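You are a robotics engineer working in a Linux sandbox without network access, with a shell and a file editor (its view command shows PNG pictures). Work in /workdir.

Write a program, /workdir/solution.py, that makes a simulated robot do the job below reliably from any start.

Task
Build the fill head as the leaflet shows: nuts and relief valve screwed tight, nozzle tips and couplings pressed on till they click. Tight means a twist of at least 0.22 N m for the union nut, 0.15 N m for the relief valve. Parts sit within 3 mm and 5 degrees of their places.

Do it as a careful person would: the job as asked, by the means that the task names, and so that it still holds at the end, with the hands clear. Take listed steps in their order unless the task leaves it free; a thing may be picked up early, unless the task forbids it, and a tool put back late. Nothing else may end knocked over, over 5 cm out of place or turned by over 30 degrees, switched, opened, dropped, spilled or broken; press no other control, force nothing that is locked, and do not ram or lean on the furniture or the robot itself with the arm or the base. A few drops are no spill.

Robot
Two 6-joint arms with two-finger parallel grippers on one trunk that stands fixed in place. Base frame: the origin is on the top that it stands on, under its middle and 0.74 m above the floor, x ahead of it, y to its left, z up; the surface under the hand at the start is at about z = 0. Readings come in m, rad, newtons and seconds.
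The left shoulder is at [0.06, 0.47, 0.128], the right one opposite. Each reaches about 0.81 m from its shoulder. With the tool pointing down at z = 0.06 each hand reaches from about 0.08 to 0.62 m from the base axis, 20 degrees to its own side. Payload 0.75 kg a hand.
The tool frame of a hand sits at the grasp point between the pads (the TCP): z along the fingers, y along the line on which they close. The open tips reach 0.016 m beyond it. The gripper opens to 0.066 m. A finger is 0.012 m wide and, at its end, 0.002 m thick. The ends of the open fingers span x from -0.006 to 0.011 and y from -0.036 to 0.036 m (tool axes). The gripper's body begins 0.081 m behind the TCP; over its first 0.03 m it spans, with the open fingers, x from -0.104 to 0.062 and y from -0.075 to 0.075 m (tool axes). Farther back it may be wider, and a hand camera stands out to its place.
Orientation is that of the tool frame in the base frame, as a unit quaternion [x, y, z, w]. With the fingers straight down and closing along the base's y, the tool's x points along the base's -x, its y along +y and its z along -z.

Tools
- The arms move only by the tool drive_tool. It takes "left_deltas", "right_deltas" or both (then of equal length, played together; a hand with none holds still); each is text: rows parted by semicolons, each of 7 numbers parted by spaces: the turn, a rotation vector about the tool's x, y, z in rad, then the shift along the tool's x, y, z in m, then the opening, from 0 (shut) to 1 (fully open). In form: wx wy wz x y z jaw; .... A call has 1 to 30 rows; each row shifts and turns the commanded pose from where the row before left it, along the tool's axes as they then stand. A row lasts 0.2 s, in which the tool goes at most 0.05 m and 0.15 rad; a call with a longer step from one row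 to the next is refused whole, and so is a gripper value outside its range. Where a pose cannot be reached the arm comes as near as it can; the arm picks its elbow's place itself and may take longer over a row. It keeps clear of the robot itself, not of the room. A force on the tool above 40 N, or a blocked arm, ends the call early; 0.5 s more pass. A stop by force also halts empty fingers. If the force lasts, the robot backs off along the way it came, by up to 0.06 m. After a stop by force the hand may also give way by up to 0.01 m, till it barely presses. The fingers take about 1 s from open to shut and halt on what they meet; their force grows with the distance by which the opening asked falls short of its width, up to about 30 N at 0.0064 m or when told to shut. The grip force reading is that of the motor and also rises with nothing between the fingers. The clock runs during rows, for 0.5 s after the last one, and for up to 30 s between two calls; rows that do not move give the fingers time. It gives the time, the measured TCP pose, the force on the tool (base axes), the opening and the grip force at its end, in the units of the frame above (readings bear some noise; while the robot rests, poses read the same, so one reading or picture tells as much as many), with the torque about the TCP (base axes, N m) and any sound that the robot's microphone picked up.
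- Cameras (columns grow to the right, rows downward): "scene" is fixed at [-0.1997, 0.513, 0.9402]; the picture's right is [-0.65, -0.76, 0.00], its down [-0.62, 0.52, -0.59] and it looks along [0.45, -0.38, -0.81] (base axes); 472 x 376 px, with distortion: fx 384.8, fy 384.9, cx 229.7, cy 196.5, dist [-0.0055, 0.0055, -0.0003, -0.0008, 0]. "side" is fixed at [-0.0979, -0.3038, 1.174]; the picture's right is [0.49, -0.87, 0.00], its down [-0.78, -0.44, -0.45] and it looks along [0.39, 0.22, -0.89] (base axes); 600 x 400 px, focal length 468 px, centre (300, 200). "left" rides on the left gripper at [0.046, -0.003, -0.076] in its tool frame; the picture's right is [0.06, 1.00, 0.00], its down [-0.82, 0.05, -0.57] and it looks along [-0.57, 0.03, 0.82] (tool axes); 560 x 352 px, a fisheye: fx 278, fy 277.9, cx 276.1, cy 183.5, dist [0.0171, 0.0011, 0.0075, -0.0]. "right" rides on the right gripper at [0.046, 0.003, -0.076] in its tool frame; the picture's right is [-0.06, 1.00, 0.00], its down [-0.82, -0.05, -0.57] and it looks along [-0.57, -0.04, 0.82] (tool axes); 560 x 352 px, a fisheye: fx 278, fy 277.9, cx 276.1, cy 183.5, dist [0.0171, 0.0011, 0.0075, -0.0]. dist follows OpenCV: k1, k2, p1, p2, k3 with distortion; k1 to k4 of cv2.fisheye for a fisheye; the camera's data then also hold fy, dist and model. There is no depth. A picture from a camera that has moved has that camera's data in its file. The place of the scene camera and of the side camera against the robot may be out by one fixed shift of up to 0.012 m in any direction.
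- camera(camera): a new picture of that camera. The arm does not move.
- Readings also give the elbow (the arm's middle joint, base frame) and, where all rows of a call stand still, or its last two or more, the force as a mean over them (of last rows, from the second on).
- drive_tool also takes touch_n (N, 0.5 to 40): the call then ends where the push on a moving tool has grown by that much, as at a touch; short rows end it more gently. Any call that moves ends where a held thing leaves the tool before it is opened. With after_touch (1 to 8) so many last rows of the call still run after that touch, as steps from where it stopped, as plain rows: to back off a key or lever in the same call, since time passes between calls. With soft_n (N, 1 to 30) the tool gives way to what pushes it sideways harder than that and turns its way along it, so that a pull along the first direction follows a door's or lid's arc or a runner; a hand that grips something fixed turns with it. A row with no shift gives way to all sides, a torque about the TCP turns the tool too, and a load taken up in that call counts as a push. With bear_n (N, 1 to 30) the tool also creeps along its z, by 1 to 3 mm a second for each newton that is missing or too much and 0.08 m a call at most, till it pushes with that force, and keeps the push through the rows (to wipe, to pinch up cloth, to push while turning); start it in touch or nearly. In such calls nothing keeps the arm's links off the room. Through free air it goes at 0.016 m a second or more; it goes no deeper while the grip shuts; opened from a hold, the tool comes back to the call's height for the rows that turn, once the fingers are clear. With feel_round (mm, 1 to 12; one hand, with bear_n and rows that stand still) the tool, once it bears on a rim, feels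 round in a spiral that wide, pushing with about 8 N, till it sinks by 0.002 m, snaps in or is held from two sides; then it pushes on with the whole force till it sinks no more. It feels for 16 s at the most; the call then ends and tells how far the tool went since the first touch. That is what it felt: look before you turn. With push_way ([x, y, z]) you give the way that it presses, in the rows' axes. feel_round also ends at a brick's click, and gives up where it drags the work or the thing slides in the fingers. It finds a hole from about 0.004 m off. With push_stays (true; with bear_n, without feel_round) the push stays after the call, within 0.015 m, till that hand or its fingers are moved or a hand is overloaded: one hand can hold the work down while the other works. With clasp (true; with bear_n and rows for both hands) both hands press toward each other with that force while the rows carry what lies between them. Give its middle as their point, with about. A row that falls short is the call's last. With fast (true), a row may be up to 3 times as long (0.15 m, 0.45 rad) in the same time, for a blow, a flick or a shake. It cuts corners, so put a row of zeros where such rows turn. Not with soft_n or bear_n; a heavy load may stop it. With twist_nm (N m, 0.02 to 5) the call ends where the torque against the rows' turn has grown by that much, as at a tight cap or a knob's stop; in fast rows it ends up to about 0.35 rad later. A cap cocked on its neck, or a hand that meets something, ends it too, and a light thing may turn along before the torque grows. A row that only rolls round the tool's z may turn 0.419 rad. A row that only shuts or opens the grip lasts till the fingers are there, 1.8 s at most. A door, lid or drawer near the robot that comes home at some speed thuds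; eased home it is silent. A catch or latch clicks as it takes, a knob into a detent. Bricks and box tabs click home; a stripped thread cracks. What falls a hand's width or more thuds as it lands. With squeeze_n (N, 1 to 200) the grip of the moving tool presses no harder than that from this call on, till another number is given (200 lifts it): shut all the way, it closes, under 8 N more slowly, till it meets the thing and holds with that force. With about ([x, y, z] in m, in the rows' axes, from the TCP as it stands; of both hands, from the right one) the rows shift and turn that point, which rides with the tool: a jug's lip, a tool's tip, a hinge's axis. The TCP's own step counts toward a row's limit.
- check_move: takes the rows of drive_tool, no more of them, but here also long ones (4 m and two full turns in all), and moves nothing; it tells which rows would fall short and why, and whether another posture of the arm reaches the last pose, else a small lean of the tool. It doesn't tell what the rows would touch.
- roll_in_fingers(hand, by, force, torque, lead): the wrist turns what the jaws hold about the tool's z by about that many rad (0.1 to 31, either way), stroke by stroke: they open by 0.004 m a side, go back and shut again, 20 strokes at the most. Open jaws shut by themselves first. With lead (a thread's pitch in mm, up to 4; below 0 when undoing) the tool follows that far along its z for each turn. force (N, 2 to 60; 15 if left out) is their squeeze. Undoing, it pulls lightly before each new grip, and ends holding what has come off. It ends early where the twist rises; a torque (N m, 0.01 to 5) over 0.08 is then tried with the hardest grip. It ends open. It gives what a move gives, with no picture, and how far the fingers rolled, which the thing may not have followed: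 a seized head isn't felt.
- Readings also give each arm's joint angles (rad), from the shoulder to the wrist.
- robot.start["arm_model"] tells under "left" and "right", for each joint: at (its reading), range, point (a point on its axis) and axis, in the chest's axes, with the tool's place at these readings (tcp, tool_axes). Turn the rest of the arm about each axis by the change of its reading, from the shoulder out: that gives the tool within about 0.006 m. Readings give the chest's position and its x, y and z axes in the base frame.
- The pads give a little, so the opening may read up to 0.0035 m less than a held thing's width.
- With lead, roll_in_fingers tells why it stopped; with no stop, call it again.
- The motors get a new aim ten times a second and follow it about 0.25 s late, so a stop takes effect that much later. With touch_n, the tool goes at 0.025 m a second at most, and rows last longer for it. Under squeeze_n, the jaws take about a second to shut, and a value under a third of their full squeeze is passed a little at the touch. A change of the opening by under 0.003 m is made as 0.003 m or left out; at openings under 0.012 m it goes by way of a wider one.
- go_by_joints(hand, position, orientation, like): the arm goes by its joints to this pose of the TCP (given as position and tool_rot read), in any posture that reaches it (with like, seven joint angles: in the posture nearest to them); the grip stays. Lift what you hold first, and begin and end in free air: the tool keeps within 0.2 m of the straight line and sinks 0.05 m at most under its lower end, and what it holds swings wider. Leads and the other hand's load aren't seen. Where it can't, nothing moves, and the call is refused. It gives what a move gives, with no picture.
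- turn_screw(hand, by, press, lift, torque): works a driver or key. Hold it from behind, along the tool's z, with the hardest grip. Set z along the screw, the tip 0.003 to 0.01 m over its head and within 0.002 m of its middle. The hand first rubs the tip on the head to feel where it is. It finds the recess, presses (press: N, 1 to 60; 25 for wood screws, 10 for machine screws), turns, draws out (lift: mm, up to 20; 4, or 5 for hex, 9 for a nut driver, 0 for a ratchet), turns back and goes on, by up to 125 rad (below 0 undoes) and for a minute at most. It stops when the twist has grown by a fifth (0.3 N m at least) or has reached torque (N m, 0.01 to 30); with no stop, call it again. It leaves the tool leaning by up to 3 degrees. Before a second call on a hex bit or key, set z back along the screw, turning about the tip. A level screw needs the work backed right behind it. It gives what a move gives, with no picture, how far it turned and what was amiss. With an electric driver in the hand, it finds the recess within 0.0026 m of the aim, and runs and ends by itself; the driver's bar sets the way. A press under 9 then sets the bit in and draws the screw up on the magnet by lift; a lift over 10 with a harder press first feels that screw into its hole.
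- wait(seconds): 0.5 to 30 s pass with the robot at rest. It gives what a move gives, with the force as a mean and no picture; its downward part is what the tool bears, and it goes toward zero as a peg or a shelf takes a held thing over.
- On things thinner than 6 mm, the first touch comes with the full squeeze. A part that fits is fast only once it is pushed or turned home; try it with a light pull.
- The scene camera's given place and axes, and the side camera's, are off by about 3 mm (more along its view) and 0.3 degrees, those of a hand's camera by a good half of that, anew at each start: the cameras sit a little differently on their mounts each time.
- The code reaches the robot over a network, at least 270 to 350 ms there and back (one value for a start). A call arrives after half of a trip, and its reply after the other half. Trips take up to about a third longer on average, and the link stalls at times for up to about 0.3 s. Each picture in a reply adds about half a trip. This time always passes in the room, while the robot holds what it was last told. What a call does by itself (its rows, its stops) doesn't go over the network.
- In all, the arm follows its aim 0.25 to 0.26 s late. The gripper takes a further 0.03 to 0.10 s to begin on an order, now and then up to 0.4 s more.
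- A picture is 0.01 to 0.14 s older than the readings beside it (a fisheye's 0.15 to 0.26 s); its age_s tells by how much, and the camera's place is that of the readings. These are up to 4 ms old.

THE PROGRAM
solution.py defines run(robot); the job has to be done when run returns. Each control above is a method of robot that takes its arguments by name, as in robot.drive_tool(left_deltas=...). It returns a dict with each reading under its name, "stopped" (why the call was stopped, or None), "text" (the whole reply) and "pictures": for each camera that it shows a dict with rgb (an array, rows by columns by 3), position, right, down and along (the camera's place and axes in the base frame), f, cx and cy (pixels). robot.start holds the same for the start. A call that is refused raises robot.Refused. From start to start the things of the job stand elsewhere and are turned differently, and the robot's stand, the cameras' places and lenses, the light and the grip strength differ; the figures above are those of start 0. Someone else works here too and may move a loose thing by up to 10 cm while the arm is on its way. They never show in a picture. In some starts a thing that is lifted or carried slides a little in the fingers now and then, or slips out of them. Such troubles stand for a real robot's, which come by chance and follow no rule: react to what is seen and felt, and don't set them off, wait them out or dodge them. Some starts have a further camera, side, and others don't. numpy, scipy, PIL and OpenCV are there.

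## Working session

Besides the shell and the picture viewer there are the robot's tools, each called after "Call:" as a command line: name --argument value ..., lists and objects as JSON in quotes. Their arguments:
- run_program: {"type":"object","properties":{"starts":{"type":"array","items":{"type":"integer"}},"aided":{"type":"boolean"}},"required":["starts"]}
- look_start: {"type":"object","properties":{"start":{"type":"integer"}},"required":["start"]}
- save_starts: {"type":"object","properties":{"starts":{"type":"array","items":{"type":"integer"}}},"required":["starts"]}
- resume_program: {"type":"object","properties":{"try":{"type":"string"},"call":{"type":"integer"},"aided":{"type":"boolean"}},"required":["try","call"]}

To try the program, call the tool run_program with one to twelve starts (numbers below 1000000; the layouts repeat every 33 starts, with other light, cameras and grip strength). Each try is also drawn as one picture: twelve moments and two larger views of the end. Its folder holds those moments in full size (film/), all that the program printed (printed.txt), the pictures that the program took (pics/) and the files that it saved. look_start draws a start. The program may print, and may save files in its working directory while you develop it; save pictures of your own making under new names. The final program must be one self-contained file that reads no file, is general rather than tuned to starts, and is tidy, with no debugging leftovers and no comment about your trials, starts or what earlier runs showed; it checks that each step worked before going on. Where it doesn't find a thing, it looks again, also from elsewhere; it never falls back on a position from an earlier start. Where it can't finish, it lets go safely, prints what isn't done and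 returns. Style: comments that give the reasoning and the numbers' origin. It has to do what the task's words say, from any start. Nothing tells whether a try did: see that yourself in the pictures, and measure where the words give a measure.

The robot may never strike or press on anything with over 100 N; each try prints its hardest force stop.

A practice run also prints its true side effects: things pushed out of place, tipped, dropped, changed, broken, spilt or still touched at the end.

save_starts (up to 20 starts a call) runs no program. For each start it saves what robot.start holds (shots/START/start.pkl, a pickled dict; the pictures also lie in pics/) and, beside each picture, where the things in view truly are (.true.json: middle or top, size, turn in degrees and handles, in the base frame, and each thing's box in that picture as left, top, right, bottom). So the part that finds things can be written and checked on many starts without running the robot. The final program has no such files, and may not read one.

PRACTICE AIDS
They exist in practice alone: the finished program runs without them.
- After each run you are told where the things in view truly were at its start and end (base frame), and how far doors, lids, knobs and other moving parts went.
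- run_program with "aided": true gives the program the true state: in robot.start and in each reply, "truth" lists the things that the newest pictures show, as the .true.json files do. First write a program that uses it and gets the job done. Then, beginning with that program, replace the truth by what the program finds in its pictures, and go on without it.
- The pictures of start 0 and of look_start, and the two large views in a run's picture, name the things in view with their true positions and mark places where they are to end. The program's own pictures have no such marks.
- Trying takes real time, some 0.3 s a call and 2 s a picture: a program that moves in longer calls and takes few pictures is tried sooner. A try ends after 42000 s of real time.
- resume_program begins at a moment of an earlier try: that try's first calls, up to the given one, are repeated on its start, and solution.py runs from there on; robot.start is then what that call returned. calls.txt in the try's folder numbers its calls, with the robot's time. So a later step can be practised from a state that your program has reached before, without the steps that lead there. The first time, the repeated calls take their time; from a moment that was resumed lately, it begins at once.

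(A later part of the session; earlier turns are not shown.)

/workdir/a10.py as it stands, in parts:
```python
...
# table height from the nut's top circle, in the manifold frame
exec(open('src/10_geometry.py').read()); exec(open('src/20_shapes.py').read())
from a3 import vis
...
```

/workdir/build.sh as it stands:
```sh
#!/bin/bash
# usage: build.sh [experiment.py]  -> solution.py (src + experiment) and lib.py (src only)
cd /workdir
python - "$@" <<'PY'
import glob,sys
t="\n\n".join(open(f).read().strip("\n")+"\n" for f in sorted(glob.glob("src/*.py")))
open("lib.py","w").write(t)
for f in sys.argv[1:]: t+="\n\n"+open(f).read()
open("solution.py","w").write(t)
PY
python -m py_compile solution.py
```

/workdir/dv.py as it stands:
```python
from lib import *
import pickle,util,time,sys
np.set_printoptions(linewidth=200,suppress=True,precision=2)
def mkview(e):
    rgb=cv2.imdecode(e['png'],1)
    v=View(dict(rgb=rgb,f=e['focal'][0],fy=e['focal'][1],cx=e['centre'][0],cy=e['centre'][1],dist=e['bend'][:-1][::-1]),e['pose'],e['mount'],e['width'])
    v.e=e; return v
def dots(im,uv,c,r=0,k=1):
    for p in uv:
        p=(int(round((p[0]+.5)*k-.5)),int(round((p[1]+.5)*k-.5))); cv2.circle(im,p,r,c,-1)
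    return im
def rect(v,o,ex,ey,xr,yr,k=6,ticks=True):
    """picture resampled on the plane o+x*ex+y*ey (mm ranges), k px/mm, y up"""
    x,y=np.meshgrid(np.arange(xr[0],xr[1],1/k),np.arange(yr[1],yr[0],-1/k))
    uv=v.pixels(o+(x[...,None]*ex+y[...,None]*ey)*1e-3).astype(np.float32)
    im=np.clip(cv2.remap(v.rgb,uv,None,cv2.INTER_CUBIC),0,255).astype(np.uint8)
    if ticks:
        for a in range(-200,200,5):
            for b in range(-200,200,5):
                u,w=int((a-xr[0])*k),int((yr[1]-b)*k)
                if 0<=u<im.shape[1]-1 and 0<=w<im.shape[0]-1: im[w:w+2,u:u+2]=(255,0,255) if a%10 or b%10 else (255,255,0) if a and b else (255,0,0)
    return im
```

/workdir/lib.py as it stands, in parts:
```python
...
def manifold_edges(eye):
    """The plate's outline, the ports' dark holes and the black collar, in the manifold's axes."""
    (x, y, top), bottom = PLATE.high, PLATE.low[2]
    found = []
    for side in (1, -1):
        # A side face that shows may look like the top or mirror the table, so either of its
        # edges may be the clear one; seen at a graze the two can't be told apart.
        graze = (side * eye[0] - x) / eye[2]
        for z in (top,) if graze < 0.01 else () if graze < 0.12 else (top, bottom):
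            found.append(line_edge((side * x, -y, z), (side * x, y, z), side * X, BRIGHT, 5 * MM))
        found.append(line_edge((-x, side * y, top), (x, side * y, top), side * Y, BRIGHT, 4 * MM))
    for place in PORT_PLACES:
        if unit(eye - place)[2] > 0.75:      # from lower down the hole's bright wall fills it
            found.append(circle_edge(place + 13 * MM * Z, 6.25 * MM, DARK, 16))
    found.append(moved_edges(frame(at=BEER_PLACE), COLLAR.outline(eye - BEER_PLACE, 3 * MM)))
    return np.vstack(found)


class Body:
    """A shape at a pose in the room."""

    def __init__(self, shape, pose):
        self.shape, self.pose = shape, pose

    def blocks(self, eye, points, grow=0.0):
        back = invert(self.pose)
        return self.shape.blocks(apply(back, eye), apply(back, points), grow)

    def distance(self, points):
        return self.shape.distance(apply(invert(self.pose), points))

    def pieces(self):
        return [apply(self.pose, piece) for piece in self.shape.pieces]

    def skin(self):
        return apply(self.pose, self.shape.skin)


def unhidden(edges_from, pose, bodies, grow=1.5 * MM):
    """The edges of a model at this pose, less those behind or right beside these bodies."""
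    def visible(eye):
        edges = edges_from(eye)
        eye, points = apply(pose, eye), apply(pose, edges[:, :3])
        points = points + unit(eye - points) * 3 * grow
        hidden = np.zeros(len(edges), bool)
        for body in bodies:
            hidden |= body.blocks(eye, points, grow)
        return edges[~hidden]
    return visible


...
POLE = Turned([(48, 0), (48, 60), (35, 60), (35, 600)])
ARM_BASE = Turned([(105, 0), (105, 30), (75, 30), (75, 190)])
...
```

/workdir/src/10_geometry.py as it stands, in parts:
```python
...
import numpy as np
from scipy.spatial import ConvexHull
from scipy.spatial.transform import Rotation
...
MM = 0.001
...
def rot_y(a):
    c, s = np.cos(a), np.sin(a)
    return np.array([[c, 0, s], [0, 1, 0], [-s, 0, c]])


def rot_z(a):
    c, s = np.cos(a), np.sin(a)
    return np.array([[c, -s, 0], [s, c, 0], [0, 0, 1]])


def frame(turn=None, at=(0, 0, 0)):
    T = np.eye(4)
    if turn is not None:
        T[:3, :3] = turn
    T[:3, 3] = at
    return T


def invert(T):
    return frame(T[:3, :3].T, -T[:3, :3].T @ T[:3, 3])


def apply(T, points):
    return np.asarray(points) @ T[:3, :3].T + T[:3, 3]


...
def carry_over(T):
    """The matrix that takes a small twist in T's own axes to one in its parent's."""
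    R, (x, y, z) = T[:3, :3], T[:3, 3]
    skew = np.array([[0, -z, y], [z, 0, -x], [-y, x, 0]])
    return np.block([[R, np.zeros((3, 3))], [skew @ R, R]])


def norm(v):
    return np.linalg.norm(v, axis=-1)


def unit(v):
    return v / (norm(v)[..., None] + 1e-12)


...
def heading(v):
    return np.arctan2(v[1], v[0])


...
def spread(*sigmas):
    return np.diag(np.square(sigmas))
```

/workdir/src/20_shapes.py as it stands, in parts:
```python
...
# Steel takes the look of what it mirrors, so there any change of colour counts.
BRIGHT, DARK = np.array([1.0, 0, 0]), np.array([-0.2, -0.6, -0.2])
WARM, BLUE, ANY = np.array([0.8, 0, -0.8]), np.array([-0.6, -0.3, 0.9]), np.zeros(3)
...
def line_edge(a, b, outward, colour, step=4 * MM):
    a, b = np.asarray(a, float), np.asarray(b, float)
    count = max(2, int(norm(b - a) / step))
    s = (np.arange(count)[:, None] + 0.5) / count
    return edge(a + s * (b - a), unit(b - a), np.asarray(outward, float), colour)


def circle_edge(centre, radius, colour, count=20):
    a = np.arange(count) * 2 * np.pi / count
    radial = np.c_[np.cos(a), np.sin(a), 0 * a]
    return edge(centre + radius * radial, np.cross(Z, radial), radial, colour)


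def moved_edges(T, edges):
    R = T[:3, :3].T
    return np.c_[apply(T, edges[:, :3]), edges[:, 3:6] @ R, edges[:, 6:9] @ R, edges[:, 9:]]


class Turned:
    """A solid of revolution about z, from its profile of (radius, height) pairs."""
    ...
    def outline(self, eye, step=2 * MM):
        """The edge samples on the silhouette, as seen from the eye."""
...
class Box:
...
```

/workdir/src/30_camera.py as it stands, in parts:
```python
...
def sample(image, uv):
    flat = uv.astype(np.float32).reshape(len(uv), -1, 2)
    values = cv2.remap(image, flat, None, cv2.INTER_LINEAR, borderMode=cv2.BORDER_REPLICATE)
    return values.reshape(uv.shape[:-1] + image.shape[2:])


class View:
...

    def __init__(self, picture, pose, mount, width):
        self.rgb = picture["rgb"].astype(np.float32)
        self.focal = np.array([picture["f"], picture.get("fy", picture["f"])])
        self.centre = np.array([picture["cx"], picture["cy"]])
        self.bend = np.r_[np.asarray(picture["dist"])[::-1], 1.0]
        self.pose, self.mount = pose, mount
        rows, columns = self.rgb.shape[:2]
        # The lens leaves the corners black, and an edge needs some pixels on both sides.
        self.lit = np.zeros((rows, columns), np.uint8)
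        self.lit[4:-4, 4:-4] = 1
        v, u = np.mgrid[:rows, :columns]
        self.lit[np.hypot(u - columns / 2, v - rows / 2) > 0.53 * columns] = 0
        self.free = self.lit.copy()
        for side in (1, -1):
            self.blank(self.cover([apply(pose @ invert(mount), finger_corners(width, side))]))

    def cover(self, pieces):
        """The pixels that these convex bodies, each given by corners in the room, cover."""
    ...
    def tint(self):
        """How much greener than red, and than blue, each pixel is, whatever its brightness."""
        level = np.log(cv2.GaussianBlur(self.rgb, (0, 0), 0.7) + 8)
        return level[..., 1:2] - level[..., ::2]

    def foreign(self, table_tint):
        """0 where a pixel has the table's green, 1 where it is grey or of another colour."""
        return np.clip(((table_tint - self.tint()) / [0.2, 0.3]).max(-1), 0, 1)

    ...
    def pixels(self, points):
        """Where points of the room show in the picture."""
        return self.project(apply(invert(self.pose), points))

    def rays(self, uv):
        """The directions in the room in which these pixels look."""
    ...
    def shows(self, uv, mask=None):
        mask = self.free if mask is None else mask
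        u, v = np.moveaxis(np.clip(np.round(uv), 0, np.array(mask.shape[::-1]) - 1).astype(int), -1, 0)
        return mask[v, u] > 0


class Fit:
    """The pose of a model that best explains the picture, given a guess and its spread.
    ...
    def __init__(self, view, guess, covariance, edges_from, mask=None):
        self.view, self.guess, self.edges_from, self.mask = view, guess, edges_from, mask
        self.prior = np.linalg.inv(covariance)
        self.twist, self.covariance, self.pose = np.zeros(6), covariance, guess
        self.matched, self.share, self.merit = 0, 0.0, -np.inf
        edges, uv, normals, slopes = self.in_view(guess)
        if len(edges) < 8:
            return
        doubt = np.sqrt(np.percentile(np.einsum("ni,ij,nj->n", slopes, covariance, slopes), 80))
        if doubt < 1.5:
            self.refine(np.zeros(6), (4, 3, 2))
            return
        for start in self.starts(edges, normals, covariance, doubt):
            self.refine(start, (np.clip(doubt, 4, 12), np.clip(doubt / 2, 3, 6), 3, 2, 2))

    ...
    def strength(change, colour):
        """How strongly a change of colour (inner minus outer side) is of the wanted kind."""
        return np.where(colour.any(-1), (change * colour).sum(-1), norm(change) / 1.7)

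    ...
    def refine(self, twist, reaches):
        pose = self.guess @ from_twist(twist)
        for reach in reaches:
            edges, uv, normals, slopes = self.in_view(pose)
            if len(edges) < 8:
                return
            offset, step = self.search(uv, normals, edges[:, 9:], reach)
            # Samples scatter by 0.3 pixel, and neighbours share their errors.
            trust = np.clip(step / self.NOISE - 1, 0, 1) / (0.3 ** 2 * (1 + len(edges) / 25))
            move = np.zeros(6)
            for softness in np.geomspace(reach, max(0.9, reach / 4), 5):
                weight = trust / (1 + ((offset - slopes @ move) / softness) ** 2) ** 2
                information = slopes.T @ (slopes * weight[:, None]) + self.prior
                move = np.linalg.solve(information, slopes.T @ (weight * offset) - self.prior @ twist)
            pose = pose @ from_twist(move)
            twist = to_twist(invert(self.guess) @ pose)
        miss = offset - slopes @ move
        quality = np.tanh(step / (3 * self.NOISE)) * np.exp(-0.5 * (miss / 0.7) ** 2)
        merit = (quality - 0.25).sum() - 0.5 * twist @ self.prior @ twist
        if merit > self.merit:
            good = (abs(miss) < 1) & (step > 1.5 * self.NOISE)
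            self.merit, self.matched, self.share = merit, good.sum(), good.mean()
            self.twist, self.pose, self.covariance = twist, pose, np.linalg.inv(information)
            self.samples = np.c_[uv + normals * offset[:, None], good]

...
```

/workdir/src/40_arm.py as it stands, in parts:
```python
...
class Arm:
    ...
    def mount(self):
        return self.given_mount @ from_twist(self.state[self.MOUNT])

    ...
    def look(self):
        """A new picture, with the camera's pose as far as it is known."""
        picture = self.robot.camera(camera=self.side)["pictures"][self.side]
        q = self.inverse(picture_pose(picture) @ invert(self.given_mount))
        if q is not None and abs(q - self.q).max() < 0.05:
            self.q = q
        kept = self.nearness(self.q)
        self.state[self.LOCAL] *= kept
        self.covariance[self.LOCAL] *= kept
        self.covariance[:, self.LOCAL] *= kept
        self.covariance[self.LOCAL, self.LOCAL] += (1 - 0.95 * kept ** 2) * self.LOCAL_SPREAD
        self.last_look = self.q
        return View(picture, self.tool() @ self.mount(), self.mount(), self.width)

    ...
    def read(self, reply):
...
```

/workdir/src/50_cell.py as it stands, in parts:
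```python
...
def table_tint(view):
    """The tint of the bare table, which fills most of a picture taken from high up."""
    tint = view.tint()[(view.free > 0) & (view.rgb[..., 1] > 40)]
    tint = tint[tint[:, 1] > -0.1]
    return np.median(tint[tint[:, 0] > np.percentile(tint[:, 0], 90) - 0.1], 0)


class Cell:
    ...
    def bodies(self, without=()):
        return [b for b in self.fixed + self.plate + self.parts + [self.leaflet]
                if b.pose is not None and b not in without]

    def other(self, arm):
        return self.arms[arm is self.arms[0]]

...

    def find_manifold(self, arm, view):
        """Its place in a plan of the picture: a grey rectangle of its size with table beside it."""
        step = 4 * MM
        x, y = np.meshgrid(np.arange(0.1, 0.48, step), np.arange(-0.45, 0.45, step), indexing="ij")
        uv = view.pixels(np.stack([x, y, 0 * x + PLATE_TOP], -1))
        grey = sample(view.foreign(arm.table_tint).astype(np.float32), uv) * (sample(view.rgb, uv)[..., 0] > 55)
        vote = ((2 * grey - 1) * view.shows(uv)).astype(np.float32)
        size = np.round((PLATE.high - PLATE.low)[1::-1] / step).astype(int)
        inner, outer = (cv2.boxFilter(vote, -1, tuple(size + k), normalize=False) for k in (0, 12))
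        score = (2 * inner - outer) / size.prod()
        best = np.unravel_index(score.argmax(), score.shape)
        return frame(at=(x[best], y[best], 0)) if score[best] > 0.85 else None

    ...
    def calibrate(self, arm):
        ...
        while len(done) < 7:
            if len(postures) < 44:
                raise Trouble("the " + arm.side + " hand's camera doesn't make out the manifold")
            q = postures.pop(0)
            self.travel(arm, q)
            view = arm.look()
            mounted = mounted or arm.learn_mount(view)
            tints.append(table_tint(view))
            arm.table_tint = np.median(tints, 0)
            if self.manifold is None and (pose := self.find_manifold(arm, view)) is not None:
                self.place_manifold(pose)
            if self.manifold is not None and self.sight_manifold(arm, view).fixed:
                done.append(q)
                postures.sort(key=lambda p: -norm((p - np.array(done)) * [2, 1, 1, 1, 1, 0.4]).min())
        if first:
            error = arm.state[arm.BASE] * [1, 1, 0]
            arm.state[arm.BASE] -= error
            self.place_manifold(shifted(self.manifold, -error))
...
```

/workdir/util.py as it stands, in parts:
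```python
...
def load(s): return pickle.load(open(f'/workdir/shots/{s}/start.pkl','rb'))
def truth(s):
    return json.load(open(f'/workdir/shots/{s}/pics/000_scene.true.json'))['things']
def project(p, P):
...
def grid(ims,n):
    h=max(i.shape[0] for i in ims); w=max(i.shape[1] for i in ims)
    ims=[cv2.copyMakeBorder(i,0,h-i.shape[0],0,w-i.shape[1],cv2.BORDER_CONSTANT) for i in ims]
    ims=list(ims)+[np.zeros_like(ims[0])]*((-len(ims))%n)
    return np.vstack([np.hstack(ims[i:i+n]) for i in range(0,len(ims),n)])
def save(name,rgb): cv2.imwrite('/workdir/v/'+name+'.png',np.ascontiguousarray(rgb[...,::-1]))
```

View /workdir/v/m.png

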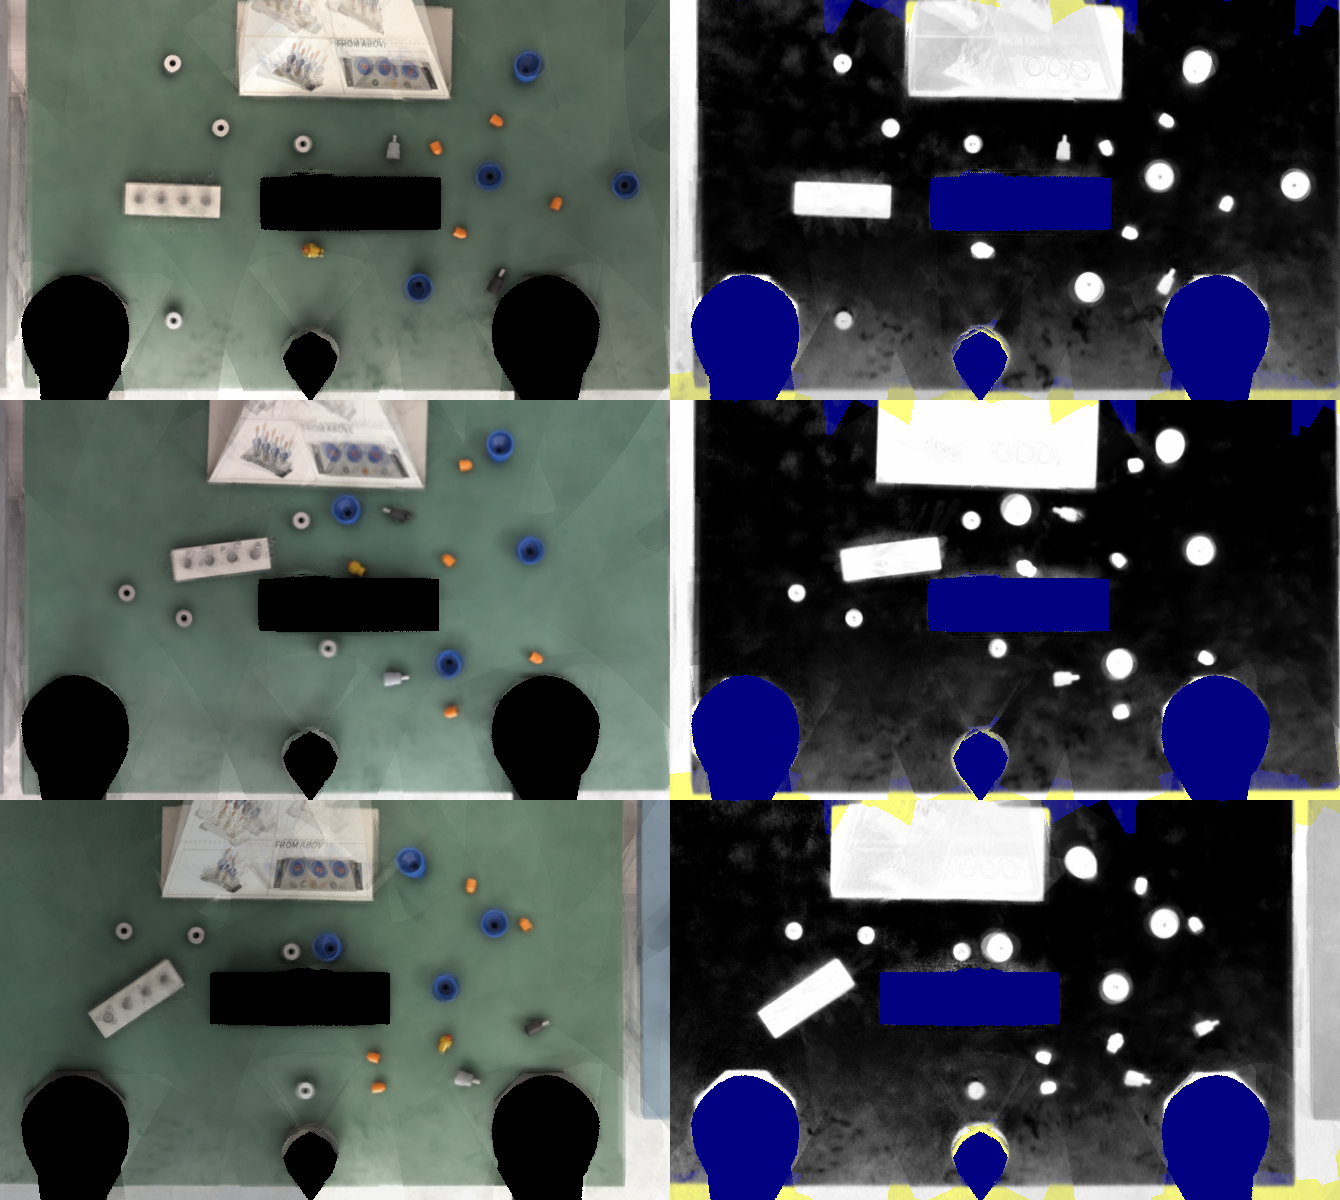

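```bash
cd /workdir && cat > src/25_things.py <<'EOF'
# --------------------------------------------------------------------------
# The things of the job. A part's z runs along its axis, from the end that
# goes on first. The manifold's origin is on the table, under its middle.
# --------------------------------------------------------------------------

PLATE_TOP = 43 * MM
PLATE = Box((-50, -150, 15), (50, 150, 43))
BRACKETS = Box((-50, -178, 0), (50, 178, 15))
PORT_PLACES = [np.array([22, y, 43]) * MM for y in (105, 35, -35, -105)]
BEER_PLACE, STUD_PLACE, GAS_PLACE = (np.array([-29, y, 43]) * MM for y in (70, 0, -70))
PORT = Turned([(12, 0), (12, 14)])
STUD = Turned([(10, 0), (10, 4), (5, 4), (5, 15.5)], WARM)
COLLAR = Turned([(11.3, 0), (11.3, 5)], DARK)
POST = Turned([(11.3, 0), (11.3, 5), (6.5, 5), (6.5, 20.5)])
RACK = Box((-95, -32, 0), (95, 32, 20))
RACK_PLACES = [np.array([x, 0, 10]) * MM for x in (-67.5, -22.5, 22.5, 67.5)]


class Kind(Turned):
    """A sort of part. rests are the angles of its axis from upright at which it can lie."""

    def __init__(self, name, profile, colour, hue, rests):
        super().__init__(profile, colour)
        self.name, self.hue, self.rests = name, hue, np.radians(rests)

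    def resting(self, rest, yaw, middle):
        """Its pose on the table, with the middle of its axis over this point."""
        turn = rot_z(yaw) @ rot_y(rest)
        radius, height = self.profile.T
        lowest = (height * np.cos(rest) - radius * np.sin(rest)).min()
        return frame(turn, np.r_[middle[:2] - turn[:2, 2] * self.length / 2, -lowest])

    def edges(self, eye):
        if self is not NUT:
            return self.outline(eye)
        # The knurl mirrors the table and can't be told from it; the end faces shine.
        z = self.length * (eye[2] > self.length / 2) * Z
        return np.vstack([circle_edge(z, 16.3 * MM, BRIGHT, 40), circle_edge(z, (6.25 if z[2] else 12) * MM, DARK)])


TUBE = Kind("fill tube", [(5, 0), (6, 1), (6, 10), (10.5, 10), (10.5, 12.5), (6, 12.5), (6, 100), (4.7, 100),
                          (4.7, 111), (3.5, 112)], ANY, "grey", [93])
NUT = Kind("union nut", [(17, 0), (17, 18)], ANY, "grey", [0, 180])
BELL = Kind("can bell", [(16, 0), (16, 9), (26, 20), (26, 30)], BLUE, "blue", [0, 63.4, 180])
TIP = Kind("nozzle tip", [(9, 0), (9, 16), (4, 24)], WARM, "orange", [90, 0])
VALVE = Kind("relief valve", [(9, 0), (9, 14), (13, 14), (13, 28), (6, 28), (6, 35)], WARM, "brass", [90, 0])
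COUPLING = Kind("coupling", [(12.5, 0), (12.5, 16), (11, 16), (11, 30), (6.5, 34), (3.3, 34), (3.3, 49)],
                ANY, "grey", [90, 0])
KINDS = TUBE, NUT, BELL, TIP, VALVE, COUPLING


def block_edges(box, eye):
    """The outline of a bright block on the dark table."""
    found = []
    for across, lengthwise in ((X, Y), (Y, X), (-X, Y), (-Y, X)):
        half, out = box.high @ lengthwise * lengthwise, abs(box.high @ across)
        # A side face that shows may look like the top or mirror the table, so either of its
        # edges may be the clear one; seen at a graze the two can't be told apart.
        graze = (eye @ across - out) / eye[2]
        heights = [box.high[2]] if graze < 0.01 else [] if graze < 0.12 else [box.high[2], box.low[2]]
        if box is PLATE and lengthwise is X:
            heights = [box.high[2]]     # black brackets cover the plate's ends
        for z in heights:
            middle = out * across + z * Z
            found.append(line_edge(middle - half, middle + half, across, BRIGHT, 5 * MM))
    return np.vstack(found)


def manifold_edges(eye):
    """The plate's outline, the ports' dark holes and the black collar, in the manifold's axes."""
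    found = [block_edges(PLATE, eye), moved_edges(frame(at=BEER_PLACE), COLLAR.outline(eye - BEER_PLACE, 3 * MM))]
    for place in PORT_PLACES:
        if unit(eye - place)[2] > 0.75:      # from lower down the hole's bright wall fills it
            found.append(circle_edge(place + 13 * MM * Z, 6.25 * MM, DARK, 16))
    return np.vstack(found)


class Body:
    """A shape at a pose in the room."""

    def __init__(self, shape, pose):
        self.shape, self.pose = shape, pose

    def blocks(self, eye, points, grow=0.0):
        back = invert(self.pose)
        return self.shape.blocks(apply(back, eye), apply(back, points), grow)

    def distance(self, points):
        return self.shape.distance(apply(invert(self.pose), points))

    def pieces(self):
        return [apply(self.pose, piece) for piece in self.shape.pieces]

    def skin(self):
        return apply(self.pose, self.shape.skin)


class Part(Body):
    """state is loose, racked, held or fitted. shade is its brightness against the table's."""

    def __init__(self, kind, pose, state="loose", shade=1.0):
        super().__init__(kind, pose)
        self.state, self.shade = state, shade

    def middle(self):
        return apply(self.pose, self.shape.length / 2 * Z)


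def unhidden(edges_from, pose, bodies, grow=1.5 * MM):
    """The edges of a model at this pose, less those behind or right beside these bodies."""
    def visible(eye):
        edges = edges_from(eye)
        eye, points = apply(pose, eye), apply(pose, edges[:, :3])
        points = points + unit(eye - points) * 3 * grow
        hidden = np.zeros(len(edges), bool)
        for body in bodies:
            hidden |= body.blocks(eye, points, grow)
        return edges[~hidden]
    return visible
EOF
cat > src/35_plan.py <<'EOF'
# --------------------------------------------------------------------------
# Finding things: the pictures are laid over each other in a plan of the table.
# --------------------------------------------------------------------------

class Plan:
    """The table from above, at the height of the parts' middles, averaged over the views."""

    STEP, HEIGHT = 2 * MM, 14 * MM

    def __init__(self, views, known, low=(-0.08, -0.74), high=(0.72, 0.64)):
        self.low = np.array(low)
        x, y = np.meshgrid(*(np.arange(a, b, self.STEP) for a, b in zip(low, high)), indexing="ij")
        self.points = np.stack([x, y, 0 * x + self.HEIGHT], -1)
        total = np.zeros(x.shape + (5,))
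        for view in views:
            hidden = view.cover([piece for body in known for piece in body.pieces()])
            uv = view.pixels(self.points)
            # Views from straight above have the least parallax.
            weight = unit(view.pose[:3, 3] - self.points)[..., 2] ** 6 * view.shows(uv, view.free > hidden)
            layers = np.dstack([view.rgb, view.foreign(), np.ones(hidden.shape)]).astype(np.float32)
            total += weight[..., None] * np.dstack([sample(layers[..., :4], uv), np.ones(x.shape)])
        self.seen = total[..., 4] > 0.03
        mean = total / (total[..., 4:] + 1e-6)
        self.rgb, foreign = mean[..., :3], mean[..., 3]
        # Glare pales the table; what is not table stands out from that.
        glare = cv2.medianBlur(np.uint8(255 * np.minimum(foreign, 0.6) * self.seen), 51) / 255
        self.taken = self.seen & (foreign > 0.55 + 0.4 * glare)

    def blobs(self):
        """The masks of the things that the plan shows."""
        mask = cv2.morphologyEx(np.uint8(self.taken), cv2.MORPH_OPEN, np.ones((2, 2)), anchor=(0, 0))
        count, labels = cv2.connectedComponents(np.uint8(binary_fill_holes(self.taken & binary_dilation(mask))), None, 4)
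        return [blob for k in range(1, count) if (blob := labels == k).sum() * self.STEP ** 2 > 130 * MM ** 2]

    def rectangle(self, blob):
        """The pose (x along its length) and the sides of the least rectangle round a blob."""
        corners = cv2.boxPoints(cv2.minAreaRect(np.float32(self.points[blob][:, :2])))
        short, long = sorted(corners[[1, 3]] - corners[0], key=norm)
        return frame(rot_z(heading(long)), np.r_[corners.mean(0), 0]), norm(long), norm(short)

    def hue(self, blob):
        """The name of a blob's colour, and its brightness against the table round it."""
        table = np.median(self.rgb[binary_dilation(blob, iterations=12) & self.seen & ~self.taken], 0)
        colour = np.median(self.rgb[binary_erosion(blob)], 0)
        red, _, blue = np.log((colour + 8) / (colour[1] + 8)) - np.log((table + 8) / (table[1] + 8)) - [0.23, 0, 0.13]
        name = "blue" if blue - red > 0.45 else "grey" if red - blue < 0.45 else "brass" if red < -0.55 * blue else "orange"
        self.dbg = red, blue
        return name, colour.sum() / table.sum()

    def guesses(self, blob, kind):
        """The resting poses of this kind of part, with how well each one's outline matches the blob."""
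        points = self.points[blob][:, :2]
        centre = points.mean(0)
        cells = tuple(np.clip(np.round((points - centre) / self.STEP).astype(int) + 40, 0, 80).T)
        for rest in kind.rests:
            for yaw in np.arange(0, 6.28, np.pi / 12) if np.sin(rest) > 0.1 else [0]:
                template, offset = silhouette(kind, rest, yaw)
                shared = template[cells].sum()
                yield shared / (template.sum() + len(points) - shared), kind.resting(rest, yaw, centre - offset)


@lru_cache(None)
def silhouette(kind, rest, yaw):
    """A part from above in the plan's cells, centred, and its centre's offset from the part's middle."""
    def draw(middle):
        fine = np.zeros((324, 324), np.float32)
        for piece in Body(kind, kind.resting(rest, yaw, middle)).pieces():
            cv2.fillConvexPoly(fine, cv2.convexHull(np.int32(np.round(piece[:, 1::-1] * 4 / Plan.STEP + 161.5))), 1)
        return fine
    offset = (np.argwhere(draw(np.zeros(2))).mean(0) - 161.5) * Plan.STEP / 4
    return cv2.resize(draw(-offset), (81, 81), interpolation=cv2.INTER_AREA), offset


def resting_spread(pose, middle, shift, yaw, height=0.7 * MM, lean=0.01):
    """The spread of a thing's pose on the table, for twists in its own axes."""
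    carry = carry_over(invert(pose) @ frame(at=middle))
    return carry @ spread(lean, lean, yaw, shift, shift, height) @ carry.T


def refine(body, middle, edges_from, views, others, shift, yaw):
    """Fit a body on the table in one view after the other. Gives the share of its edges found."""
    matched = samples = 0
    for view in views:
        near = [b for b in others if b is not body and b.distance(middle[None])[0] < 0.12]
        fit = Fit(view, invert(view.pose) @ body.pose, resting_spread(body.pose, middle, shift, yaw),
                  unhidden(edges_from, body.pose, near))
        if fit.matched >= 10:
            matched, samples = matched + fit.quality * fit.matched / fit.share, samples + fit.matched / fit.share
            if fit.share > 0.5:
                body.pose, shift, yaw = view.pose @ fit.pose, min(shift, 1.5 * MM), min(yaw, 0.06)
    return matched / (samples + 5)


def best_views(views, point, count):
    """The views that show this point from nearest and most steeply, the best one last."""
    def worth(view):
        sight = view.pose[:3, 3] - point
        ring = circle_edge(point, 20 * MM, ANY, 8)[:, :3]
        return view.shows(view.pixels(ring)).mean() ** 3 * unit(sight)[2] ** 2 / norm(sight)
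    return sorted(views, key=worth)[-count:]
EOF
python - <<'EOF'
p='src/10_geometry.py'; t=open(p).read()
t=t.replace("from scipy.spatial import ConvexHull","from scipy.ndimage import binary_dilation, binary_erosion, binary_fill_holes\nfrom scipy.spatial import ConvexHull")
open(p,'w').write(t)
p='src/30_camera.py'; t=open(p).read()
t=t.replace("def __init__(self, picture, pose, mount, width):","def __init__(self, picture, pose, mount, width, table_tint):")
t=t.replace("self.pose, self.mount = pose, mount","self.pose, self.mount, self.table_tint = pose, mount, table_tint")
t=t.replace("def foreign(self, table_tint):","def foreign(self):").replace("((table_tint - self.tint())","((self.table_tint - self.tint())")
t=t.replace("self.matched, self.share, self.merit = 0, 0.0, -np.inf","self.matched, self.share, self.quality, self.merit = 0, 0.0, 0.0, -np.inf")
t=t.replace("self.merit, self.matched, self.share = merit, good.sum(), good.mean()","self.merit, self.matched, self.share, self.quality = merit, good.sum(), good.mean(), quality.mean()")
open(p,'w').write(t)
p='src/40_arm.py'; t=open(p).read()
t=t.replace("self.mount(), self.width)","self.mount(), self.width, self.table_tint)")
open(p,'w').write(t)
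p='src/50_cell.py'; t=open(p).read()
t=t.replace("view.foreign(arm.table_tint)","view.foreign()").replace("arm.table_tint = np.median(tints, 0)","arm.table_tint = view.table_tint = np.median(tints, 0)").replace("find_manifold(self, arm, view)","find_manifold(self, view)").replace("self.find_manifold(arm, view)","self.find_manifold(view)")
open(p,'w').write(t)
p='dv.py'; t=open(p).read()
t=t.replace("e['width'])\n","e['width'],e.get('tint'))\n")
open(p,'w').write(t)
EOF
./build.sh && cat > t2.py <<'EOF'
from dv import *
for s in (0,1,3):
  D=pickle.load(open(f'runs/009_start{s}/log.pkl','rb')); M=D['manifold']; t=time.time()
  V=[mkview(e) for e in D['log'] if e['tag']=='survey']
  T={k:np.median([table_tint(v) for v in V if v.e['side']==k],0) for k in('left','right')}
  for v in V: v.table_tint=T[v.e['side']]
  known=[Body(PLATE,M),Body(BRACKETS,M),Body(POLE,frame())]+[Body(ARM_BASE,frame(at=(.06,k*.47,0))) for k in(1,-1)]
  P=Plan(V,known); tr=util.truth(s)
  for b in P.blobs():
    pose,l,w=P.rectangle(b)
    if l>0.14 or b.sum()>800: print('big',pose[:2,3]*1e3,round(heading(pose[:3,0]),2),round(l*1e3),round(w*1e3)); continue
    hue,shade=P.hue(b); G=sorted([(g[0],k.name,k,g[1]) for k in KINDS if k.hue==hue for g in P.guesses(b,k)],key=lambda g:-g[0])
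    res=[]
    for g in G[:5]:
      if g[0]<G[0][0]-0.12: break
      p=Part(g[2],g[3]); q=refine(p,p.middle(),p.shape.edges,best_views(V,p.middle(),2),known,2.5*MM,0.15); res.append((round(q,2),round(g[0],2),g[1][:5],round(np.degrees(heading(p.pose[:3,2]))),round(p.pose[2,2],1),p))
    res.sort(key=lambda r:-r[0]); p=res[0][-1]; c=min(tr,key=lambda t:norm(t['centre']-p.middle()))
    print(hue,'%.2f %.2f %.2f'%(*P.dbg,shade),np.round((p.middle()-c['centre'])*1e3,1) if norm(p.middle()-c['centre'])<.02 else '', c['yaw'] if hue=='orange' else '',' | '.join(' '.join(map(str,r[:5])) for r in res[:3]))
  print(time.time()-t)
EOF
python t2.py
```

```text
big [ -70. -618.] 1.57 164 20
big [ -70. -304.] 1.57 232 20
grey -0.16 -0.08 1.53   0.43 0.76 fill  90 -0.1 | 0.41 0.77 fill  -90 -0.1
grey -0.18 -0.10 1.28   0.34 0.5 coupl -90 0.0 | 0.32 0.53 coupl -75 0.0 | 0.31 0.5 coupl 90 0.0
big [-71. 297.] 1.57 222 18
big [319. 589.] 0.0 798 98
grey -0.07 -0.07 1.09   0.36 0.22 coupl -105 0.0 | 0.29 0.23 coupl -120 0.0 | 0.23 0.22 coupl 60 0.0
big [ 377. -730.] 0.0 682 20
grey -0.11 -0.04 1.63 [ 3.5 -2.1  0.1]  0.88 0.89 union 2 1.0 | 0.63 0.89 union 171 -1.0
grey -0.05 -0.05 0.73   0.37 0.45 fill  -135 -0.1 | 0.36 0.44 fill  45 -0.1
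grey -0.11 -0.08 0.89   0.0 0.32 coupl 0 1.0 | 0.0 0.23 coupl 45 0.0 | 0.0 0.23 coupl -165 0.0
blue -0.45 0.43 0.54 [ 4.5 -1.5  0.2]  0.9 0.78 can b -159 1.0 | 0.53 0.68 can b 26 0.5 | 0.47 0.68 can b -37 0.4
grey -0.06 -0.04 0.66   0.62 0.85 coupl -28 0.0
grey -0.08 -0.06 0.85   0.28 0.26 coupl 60 0.0 | 0.24 0.3 coupl 75 0.0 | 0.2 0.29 coupl 0 1.0
grey -0.05 -0.04 0.81   0.35 0.25 coupl 79 0.0 | 0.28 0.26 coupl -75 0.0 | 0.23 0.25 coupl 120 0.0
brass 0.22 -0.78 1.03   0.61 0.64 relie 74 0.0 | 0.61 0.64 relie 74 0.0 | 0.61 0.64 relie 74 0.0
orange 0.45 -0.67 1.34 [ 3.1 -2.9  0. ] -113.0 0.78 0.63 nozzl -113 0.0 | 0.78 0.62 nozzl -113 0.0 | 0.56 0.62 nozzl 67 0.0
big [321.53 276.21] 1.53 194 67
orange 0.48 -0.60 1.33 [ 3.7 -0.9  0.3] -25.0 0.89 0.61 nozzl -25 -0.0 | 0.88 0.61 nozzl -25 -0.0 | 0.88 0.61 nozzl -25 -0.0
blue -0.34 0.49 0.60 [ 5.2 -0.4  0.5]  0.92 0.84 can b 101 1.0 | 0.41 0.84 can b 0 -1.0 | 0.41 0.74 can b 44 0.5
blue -0.37 0.52 0.66 [ 3.  -0.6  1. ]  0.93 0.85 can b -29 1.0 | 0.38 0.74 can b -165 0.4 | 0.38 0.74 can b 165 0.4
grey -0.05 0.01 2.02   0.71 0.81 coupl -5 -0.0 | 0.71 0.79 coupl -5 -0.0
orange 0.49 -0.69 1.49 [ 4.  -1.9  0.3] -155.0 0.87 0.62 nozzl -155 0.0 | 0.87 0.62 nozzl -155 0.0 | 0.87 0.62 nozzl -155 0.0
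grey -0.02 -0.02 2.51 [ 4.8 -2.8  0.5]  0.91 0.92 union 91 1.0 | 0.65 0.92 union -84 -1.0
grey 0.00 -0.02 2.29 [ 4.6 -2.   0.4]  0.87 0.9 union 168 1.0 | 0.59 0.9 union -6 -1.0
orange 0.50 -0.66 1.42 [ 3.7 -1.   0.1] -123.0 0.9 0.63 nozzl -124 0.0 | 0.9 0.63 nozzl -124 0.0 | 0.9 0.63 nozzl -124 0.0
big [622.53 -67.09] 1.56 433 195
blue -0.35 0.44 0.78 [ 2.3  0.2 -0.5]  0.92 0.69 can b 103 1.0 | 0.5 0.61 can b -155 0.4 | 0.46 0.69 can b -19 -1.0
grey -0.00 -0.01 2.34 [ 5.3 -2.8  0.4]  0.9 0.86 union 150 1.0 | 0.63 0.86 union -26 -1.0
11.184453964233398
big [ 319. -637.] 0.0 798 206
big [-33.  -3.] -1.57 838 94
big [319. 588.] 0.0 798 100
grey -0.13 -0.09 1.26   0.23 0.23 coupl 135 0.0 | 0.21 0.23 coupl 120 0.0 | 0.19 0.25 coupl -45 0.0
orange 0.39 -0.52 0.99 [0.3 2.2 0.4] 106.0 0.82 0.5 nozzl 107 0.0 | 0.81 0.5 nozzl 107 0.0 | 0.52 0.5 nozzl -94 0.0
grey -0.06 -0.04 0.92   0.29 0.22 coupl -30 0.0 | 0.27 0.22 coupl 135 0.0 | 0.26 0.22 coupl 165 0.0
grey -0.05 -0.01 1.49   0.74 0.82 coupl -85 -0.0 | 0.74 0.78 coupl -85 -0.0
grey -0.02 -0.03 0.72   0.32 0.22 coupl 87 0.0 | 0.29 0.23 coupl -71 0.0 | 0.29 0.22 coupl 120 0.0
blue -0.41 0.42 0.76 [1. 3. 1.]  0.89 0.83 can b -91 1.0 | 0.49 0.73 can b -66 0.5 | 0.42 0.83 can b 0 -1.0
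orange 0.43 -0.55 1.36 [ 0.4  3.  -0.2] -120.0 0.8 0.6 nozzl -120 0.0 | 0.8 0.59 nozzl -120 -0.0 | 0.58 0.59 nozzl 61 0.0
grey -0.03 -0.04 1.60 [2.  2.8 0.3]  0.81 0.91 union -42 1.0 | 0.62 0.91 union 139 -1.0
grey -0.01 -0.03 1.65 [-0.   2.4  0.1]  0.91 0.92 union -166 1.0 | 0.61 0.92 union 26 -1.0
grey -0.01 -0.03 1.70 [-2.3  3.1 -0.2]  0.91 0.91 union -135 1.0 | 0.62 0.91 union 26 -1.0
big [402.39 179.12] -1.44 200 67
brass 0.21 -0.80 1.27   0.5 0.63 relie 58 0.0 | 0.49 0.63 relie 58 0.0 | 0.49 0.62 relie 58 0.0
orange 0.46 -0.59 1.29 [ 0.9  3.  -0.2] 45.0 0.88 0.61 nozzl 45 -0.0 | 0.88 0.61 nozzl 45 -0.0 | 0.87 0.61 nozzl 45 -0.0
blue -0.41 0.47 0.81 [ 1.3  4.7 -0.4]  0.91 0.8 can b 21 1.0 | 0.42 0.8 can b 0 -1.0 | 0.4 0.7 can b -165 0.4
grey 0.02 -0.02 2.08 [-0.2  3.4  0.2]  0.86 0.93 union -129 1.0 | 0.62 0.93 union 46 -1.0
blue -0.38 0.41 1.00 [-1.1  3.2  0.6]  0.92 0.76 can b -85 1.0 | 0.63 0.68 can b -170 0.5 | 0.44 0.76 can b -171 -1.0
grey 0.00 -0.01 0.70   0.38 0.83 coupl 68 -0.0 | 0.38 0.73 coupl 68 -0.0
big [631. -13.] 1.57 442 174
orange 0.44 -0.60 1.43 [-1.6  3.5  0.1] -84.0 0.86 0.54 nozzl -85 0.0 | 0.86 0.54 nozzl -84 0.0 | 0.53 0.54 nozzl 104 0.0
blue -0.41 0.45 0.93 [-1.5  5.5 -1.1]  0.9 0.67 can b 34 1.0 | 0.59 0.59 can b -169 0.4 | 0.47 0.67 can b -13 -1.0
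10.135288000106812
big [ 319. -642.] 0.0 798 196
big [-65.   0.] 1.57 820 30
big [-63. 589.] 1.57 98 34
grey -0.10 -0.08 0.91   0.21 0.18 fill  90 -0.1 | 0.18 0.18 fill  -90 -0.1 | 0.17 0.19 fill  -75 -0.1
big [ 138.04 -463.79] -1.48 204 82
big [140.39 470.35] 1.55 202 81
grey -0.10 -0.02 2.08 [13.  -0.1  0.2]  0.94 0.93 union -15 1.0 | 0.64 0.93 union 158 -1.0
orange 0.39 -0.63 1.05 [13.4  1.4  0.3] -81.0 0.81 0.61 nozzl -80 0.0 | 0.81 0.6 nozzl -80 0.0 | 0.81 0.6 nozzl -80 -0.0
grey -0.06 -0.02 1.28   0.72 0.78 coupl -103 -0.0 | 0.72 0.74 coupl -103 -0.0 | 0.3 0.66 union 0 1.0
orange 0.45 -0.71 1.14 [14.3  1.8  0.2] 73.0 0.89 0.64 nozzl 74 -0.0 | 0.89 0.64 nozzl 74 -0.0 | 0.89 0.64 nozzl 74 -0.0
brass 0.24 -0.77 1.10   0.67 0.79 relie -28 0.0 | 0.67 0.74 relie -28 0.0 | 0.66 0.74 relie -28 0.0
big [323.45 347.46] -0.97 196 68
grey -0.01 -0.02 0.65   0.54 0.85 coupl -71 -0.0 | 0.54 0.77 coupl -71 -0.0
blue -0.41 0.42 0.71 [10.3  1.4 -0.2]  0.92 0.89 can b 119 1.0 | 0.53 0.78 can b -55 0.5 | 0.52 0.78 can b -47 0.5
blue -0.37 0.36 0.95 [14.   2.4  0.9]  0.9 0.82 can b -92 1.0 | 0.45 0.82 can b 42 -1.0 | 0.31 0.73 can b 105 0.4
grey -0.03 -0.04 2.79 [14.4  1.9 -0.1]  0.95 0.91 union 94 1.0 | 0.66 0.91 union -80 -1.0
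grey 0.01 -0.02 2.05 [13.6  0.7  0.4]  0.91 0.93 union -148 1.0 | 0.63 0.93 union 29 -1.0
grey -0.00 -0.02 2.06 [13.6  0.5 -0.1]  0.92 0.9 union 131 1.0 | 0.61 0.9 union -39 -1.0
blue -0.43 0.50 0.81 [12.   1.9  0.6]  0.96 0.81 can b 117 1.0 | 0.43 0.81 can b 28 -1.0 | 0.39 0.71 can b -135 0.4
orange 0.37 -0.59 1.26 [11.4  0.2  0.2] 34.0 0.86 0.64 nozzl 34 0.0 | 0.86 0.63 nozzl 34 -0.0 | 0.86 0.63 nozzl 34 0.0
big [620.64  80.96] 1.55 436 199
orange 0.41 -0.59 1.34 [10.5  1.6  0.1] 169.0 0.91 0.59 nozzl 169 0.0 | 0.91 0.59 nozzl 169 0.0 | 0.91 0.58 nozzl 169 0.0
big [ 596. -201.] 0.0 64 62
8.517974853515625
```

```bash
cd /workdir && python - <<'EOF'
p='src/30_camera.py'; t=open(p).read()
t=t.replace("(change * colour).sum(-1), norm(change) / 1.7)","(change * colour).sum(-1), np.maximum(norm(change) / 1.7, change @ NOT_GREEN))")
open(p,'w').write(t)
p='src/20_shapes.py'; t=open(p).read()
t=t.replace("BRIGHT, DARK = np.array([1.0, 0, 0]), np.array([-0.2, -0.6, -0.2])","BRIGHT, DARK, NOT_GREEN = np.array([1.0, 0, 0]), np.array([-0.2, -0.6, -0.2]), np.array([0.8, -1.2, 0.4])")
open(p,'w').write(t)
EOF
./build.sh; cat > t3.py <<'EOF'
from dv import *
D=pickle.load(open('runs/010_start0/log.pkl','rb')); L=D['log']; ims=[]
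for kind,mid,yaw,idx in ((VALVE,(.221,-.003),74,(5,6,9)),(COUPLING,(.162,-.378),-28,(30,31,32)),(TIP,(.48,-.374),-123,(24,25))):
  p=Part(kind,kind.resting(np.pi/2,np.radians(yaw),np.array(mid)))
  for i in idx:
    v=mkview(L[i]); q=refine(p,p.middle(),kind.edges,[v,v],[],.004,.15); print(kind.name,round(q,2),p.middle()*1e3,p.pose[:3,2])
    o,ez=p.pose[:3,3],p.pose[:3,2]; ex=unit(np.cross(ez,v.pose[:3,3]-o)); k=7
    im=rect(v,o,ex,ez,(-17,17),(-6,54),k); E=apply(p.pose,kind.edges(apply(invert(p.pose),v.pose[:3,3]))[:,:3]); n=np.cross(ex,ez); c=v.pose[:3,3]
    E=c+(E-c)*(((o-c)@n)/((E-c)@n))[:,None]-o; ims.append(dots(im,np.c_[(E@ex*1e3+17)*k,(54-E@ez*1e3)*k],(0,255,255),1))
util.save('m',util.grid(ims,8))
EOF
python t3.py
```

```text
relief valve 0.63 [220.17  -2.36  12.08] [0.21 0.98 0.01]
relief valve 0.66 [220.15  -2.55  11.75] [0.21 0.98 0.02]
relief valve 0.8 [220.37  -6.6   10.64] [0.21 0.98 0.01]
coupling 0.46 [ 160.54 -375.55   10.91] [ 0.88 -0.48 -0.01]
coupling 0.36 [ 160.54 -375.55   10.91] [ 0.88 -0.48 -0.01]
coupling 0.59 [ 158.83 -375.18    9.73] [ 0.88 -0.47 -0.01]
nozzle tip 0.93 [ 477.58 -374.62    8.3 ] [-0.54 -0.84  0.  ]
nozzle tip 0.82 [ 479.04 -373.37    7.73] [-0.54 -0.84  0.01]
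```

View /workdir/v/m.png

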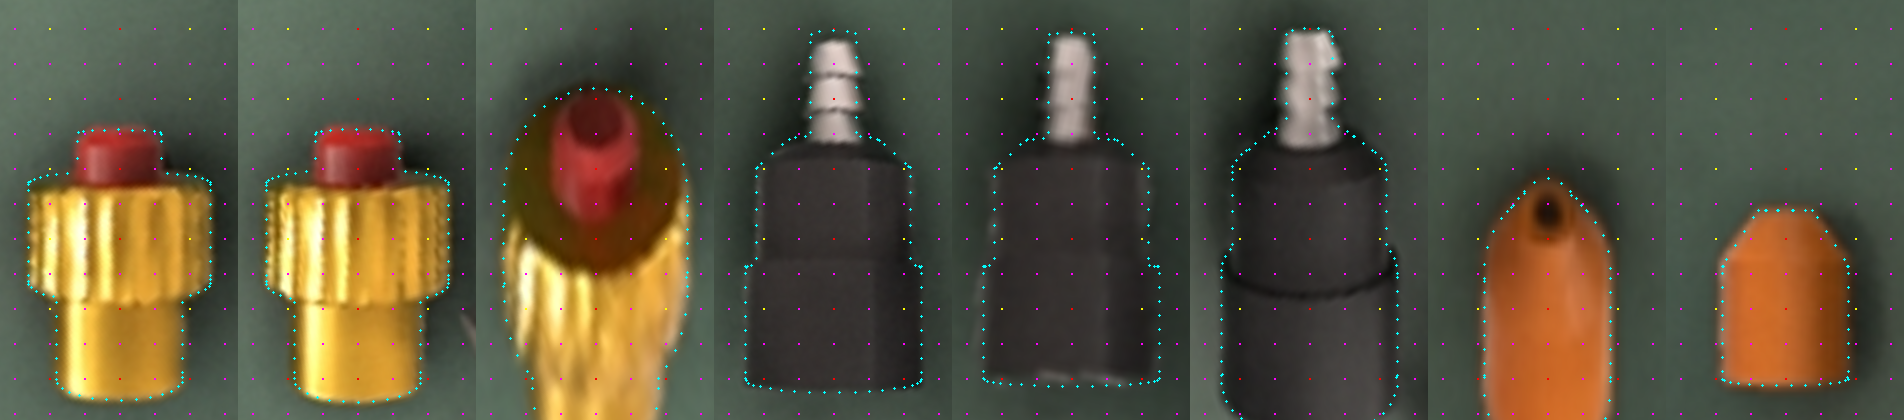

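```bash
cd /workdir && cat > t4.py <<'EOF'
from dv import *
from scipy.optimize import least_squares
D=pickle.load(open('runs/010_start0/log.pkl','rb')); L=D['log']
cp=lambda a:[(a[0],0),(a[0],a[1]),(a[2],a[1]),(a[2],a[3]),(a[4],a[5]),(a[6],a[5]),(a[6],a[7])]
for kind,mid,yaw,rest,idx,f,a in (
  (VALVE,(.221,-.003),78,90,(5,6,7,8,9),lambda a:[(a[0],0),(a[0],a[1]),(a[2],a[1]),(a[2],a[3]),(a[4],a[3]),(a[4],a[5])],[9,14,13,28,6,36]),
  (COUPLING,(.161,-.376),-28,90,(30,31,32),cp,[12,17,10.5,29,6,33,3.3,48]),
  (COUPLING,(.425,-.167),-5,90,(23,),cp,[12,17,10.5,29,6,33,3.3,48]),
  (TIP,(.478,-.374),-123,90,(24,25),lambda a:[(a[0],0),(a[0],a[1]),(a[2],a[3])],[9,16,4,24]),
  (BELL,(.368,-.359),0,0,(26,27,28,29),lambda a:[(a[0],0),(a[0],a[1]),(a[2],a[3]),(a[2],a[4])],[16,9,26,20,30])):
  V=[mkview(L[i]) for i in idx]; a=np.array(a,float); a0=a.copy(); x=np.tile([*mid,np.radians(yaw)],(len(V),1))
  mk=lambda a:Kind('k',f(a),kind.colour,'',[])
  for it in range(3):
    k=mk(a); obs=[]
    for v,xx in zip(V,x):
      pose=k.resting(np.radians(rest),xx[2],xx); ft=Fit(v,invert(v.pose)@pose,resting_spread(pose,apply(pose,.015*Z),.003 if it==0 else .0005,.1 if it==0 else .01,.0001,.003),k.outline)
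      P=v.pose@ft.pose; xx[:2]=apply(P,k.length/2*Z)[:2]; xx[2]=heading(P[:3,2]) if rest else 0
      R=v.rays(ft.samples[:,:2]); d=norm(apply(P,.015*Z)-v.pose[:3,3]); obs.append((v.pose[:3,3]+R[:,None]*(d+np.arange(-.035,.035,.0005))[:,None]))
    def res(p):
      k=mk(p[:len(a)]); r=[(p[:len(a)]-a0)*0.3]
      for o,xx in zip(obs,p[len(a):].reshape(-1,3)*[1e-3,1e-3,.05]):
        r.append(k.distance(apply(invert(k.resting(np.radians(rest),xx[2],xx)),o.reshape(-1,3))).reshape(o.shape[:2]).min(1)*1e3)
      return np.concatenate(r)
    s=least_squares(res,np.r_[a,(x/[1e-3,1e-3,.05]).ravel()],loss='cauchy',f_scale=.3,max_nfev=12,diff_step=1e-4); a=s.x[:len(a)]; x=s.x[len(a):].reshape(-1,3)*[1e-3,1e-3,.05]
  print(kind.name,a,np.median(abs(s.fun)),(x[:,:2]*1e3).round(1).tolist())
EOF
python t4.py
```

```text
relief valve [ 8.82 14.32 12.91 26.49  5.84 35.19] 0.1435723226369161 [[220.1, -2.4], [220.2, -2.4], [220.0, -2.5], [220.6, -2.7], [220.4, -3.0]]
coupling [12.28 16.17 10.27 30.5   8.01 32.68  2.98 48.11] 0.2046681406271903 [[160.2, -375.6], [161.1, -376.0], [160.0, -375.3]]
coupling [12.56 17.4  10.66 29.54  5.89 32.85  3.35 49.35] 0.13796870154805188 [[427.6, -166.6]]
nozzle tip [ 8.88 16.41  4.23 23.74] 0.06805085941823022 [[477.4, -374.9], [478.1, -372.7]]
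can bell [15.93  9.02 25.87 19.97 30.19] 0.07746244186086096 [[366.2, -358.5], [364.2, -358.7], [367.2, -357.6], [367.6, -358.4]]
```

```bash
cd /workdir && python -c "
import util,numpy as np
from scipy.optimize import least_squares
st=util.load(0); S,C=st['pictures']['side'],st['pictures']['scene']
for a,b in (((293,50),(125,69)),((447,117),(233,36))):
  r=least_squares(lambda p:np.r_[util.project(S,p)-a,util.project(C,p)-b],[.6,0,.25]); print(r.x,r.fun)
"
```

```text
[0.65919953 0.14558657 0.29228705] [ 0.30465466 -3.7962      2.75422219  2.88048062]
[ 0.70767293 -0.2721081   0.21382605] [-0.11192026  0.8525039  -0.79888134 -0.79403438]
```

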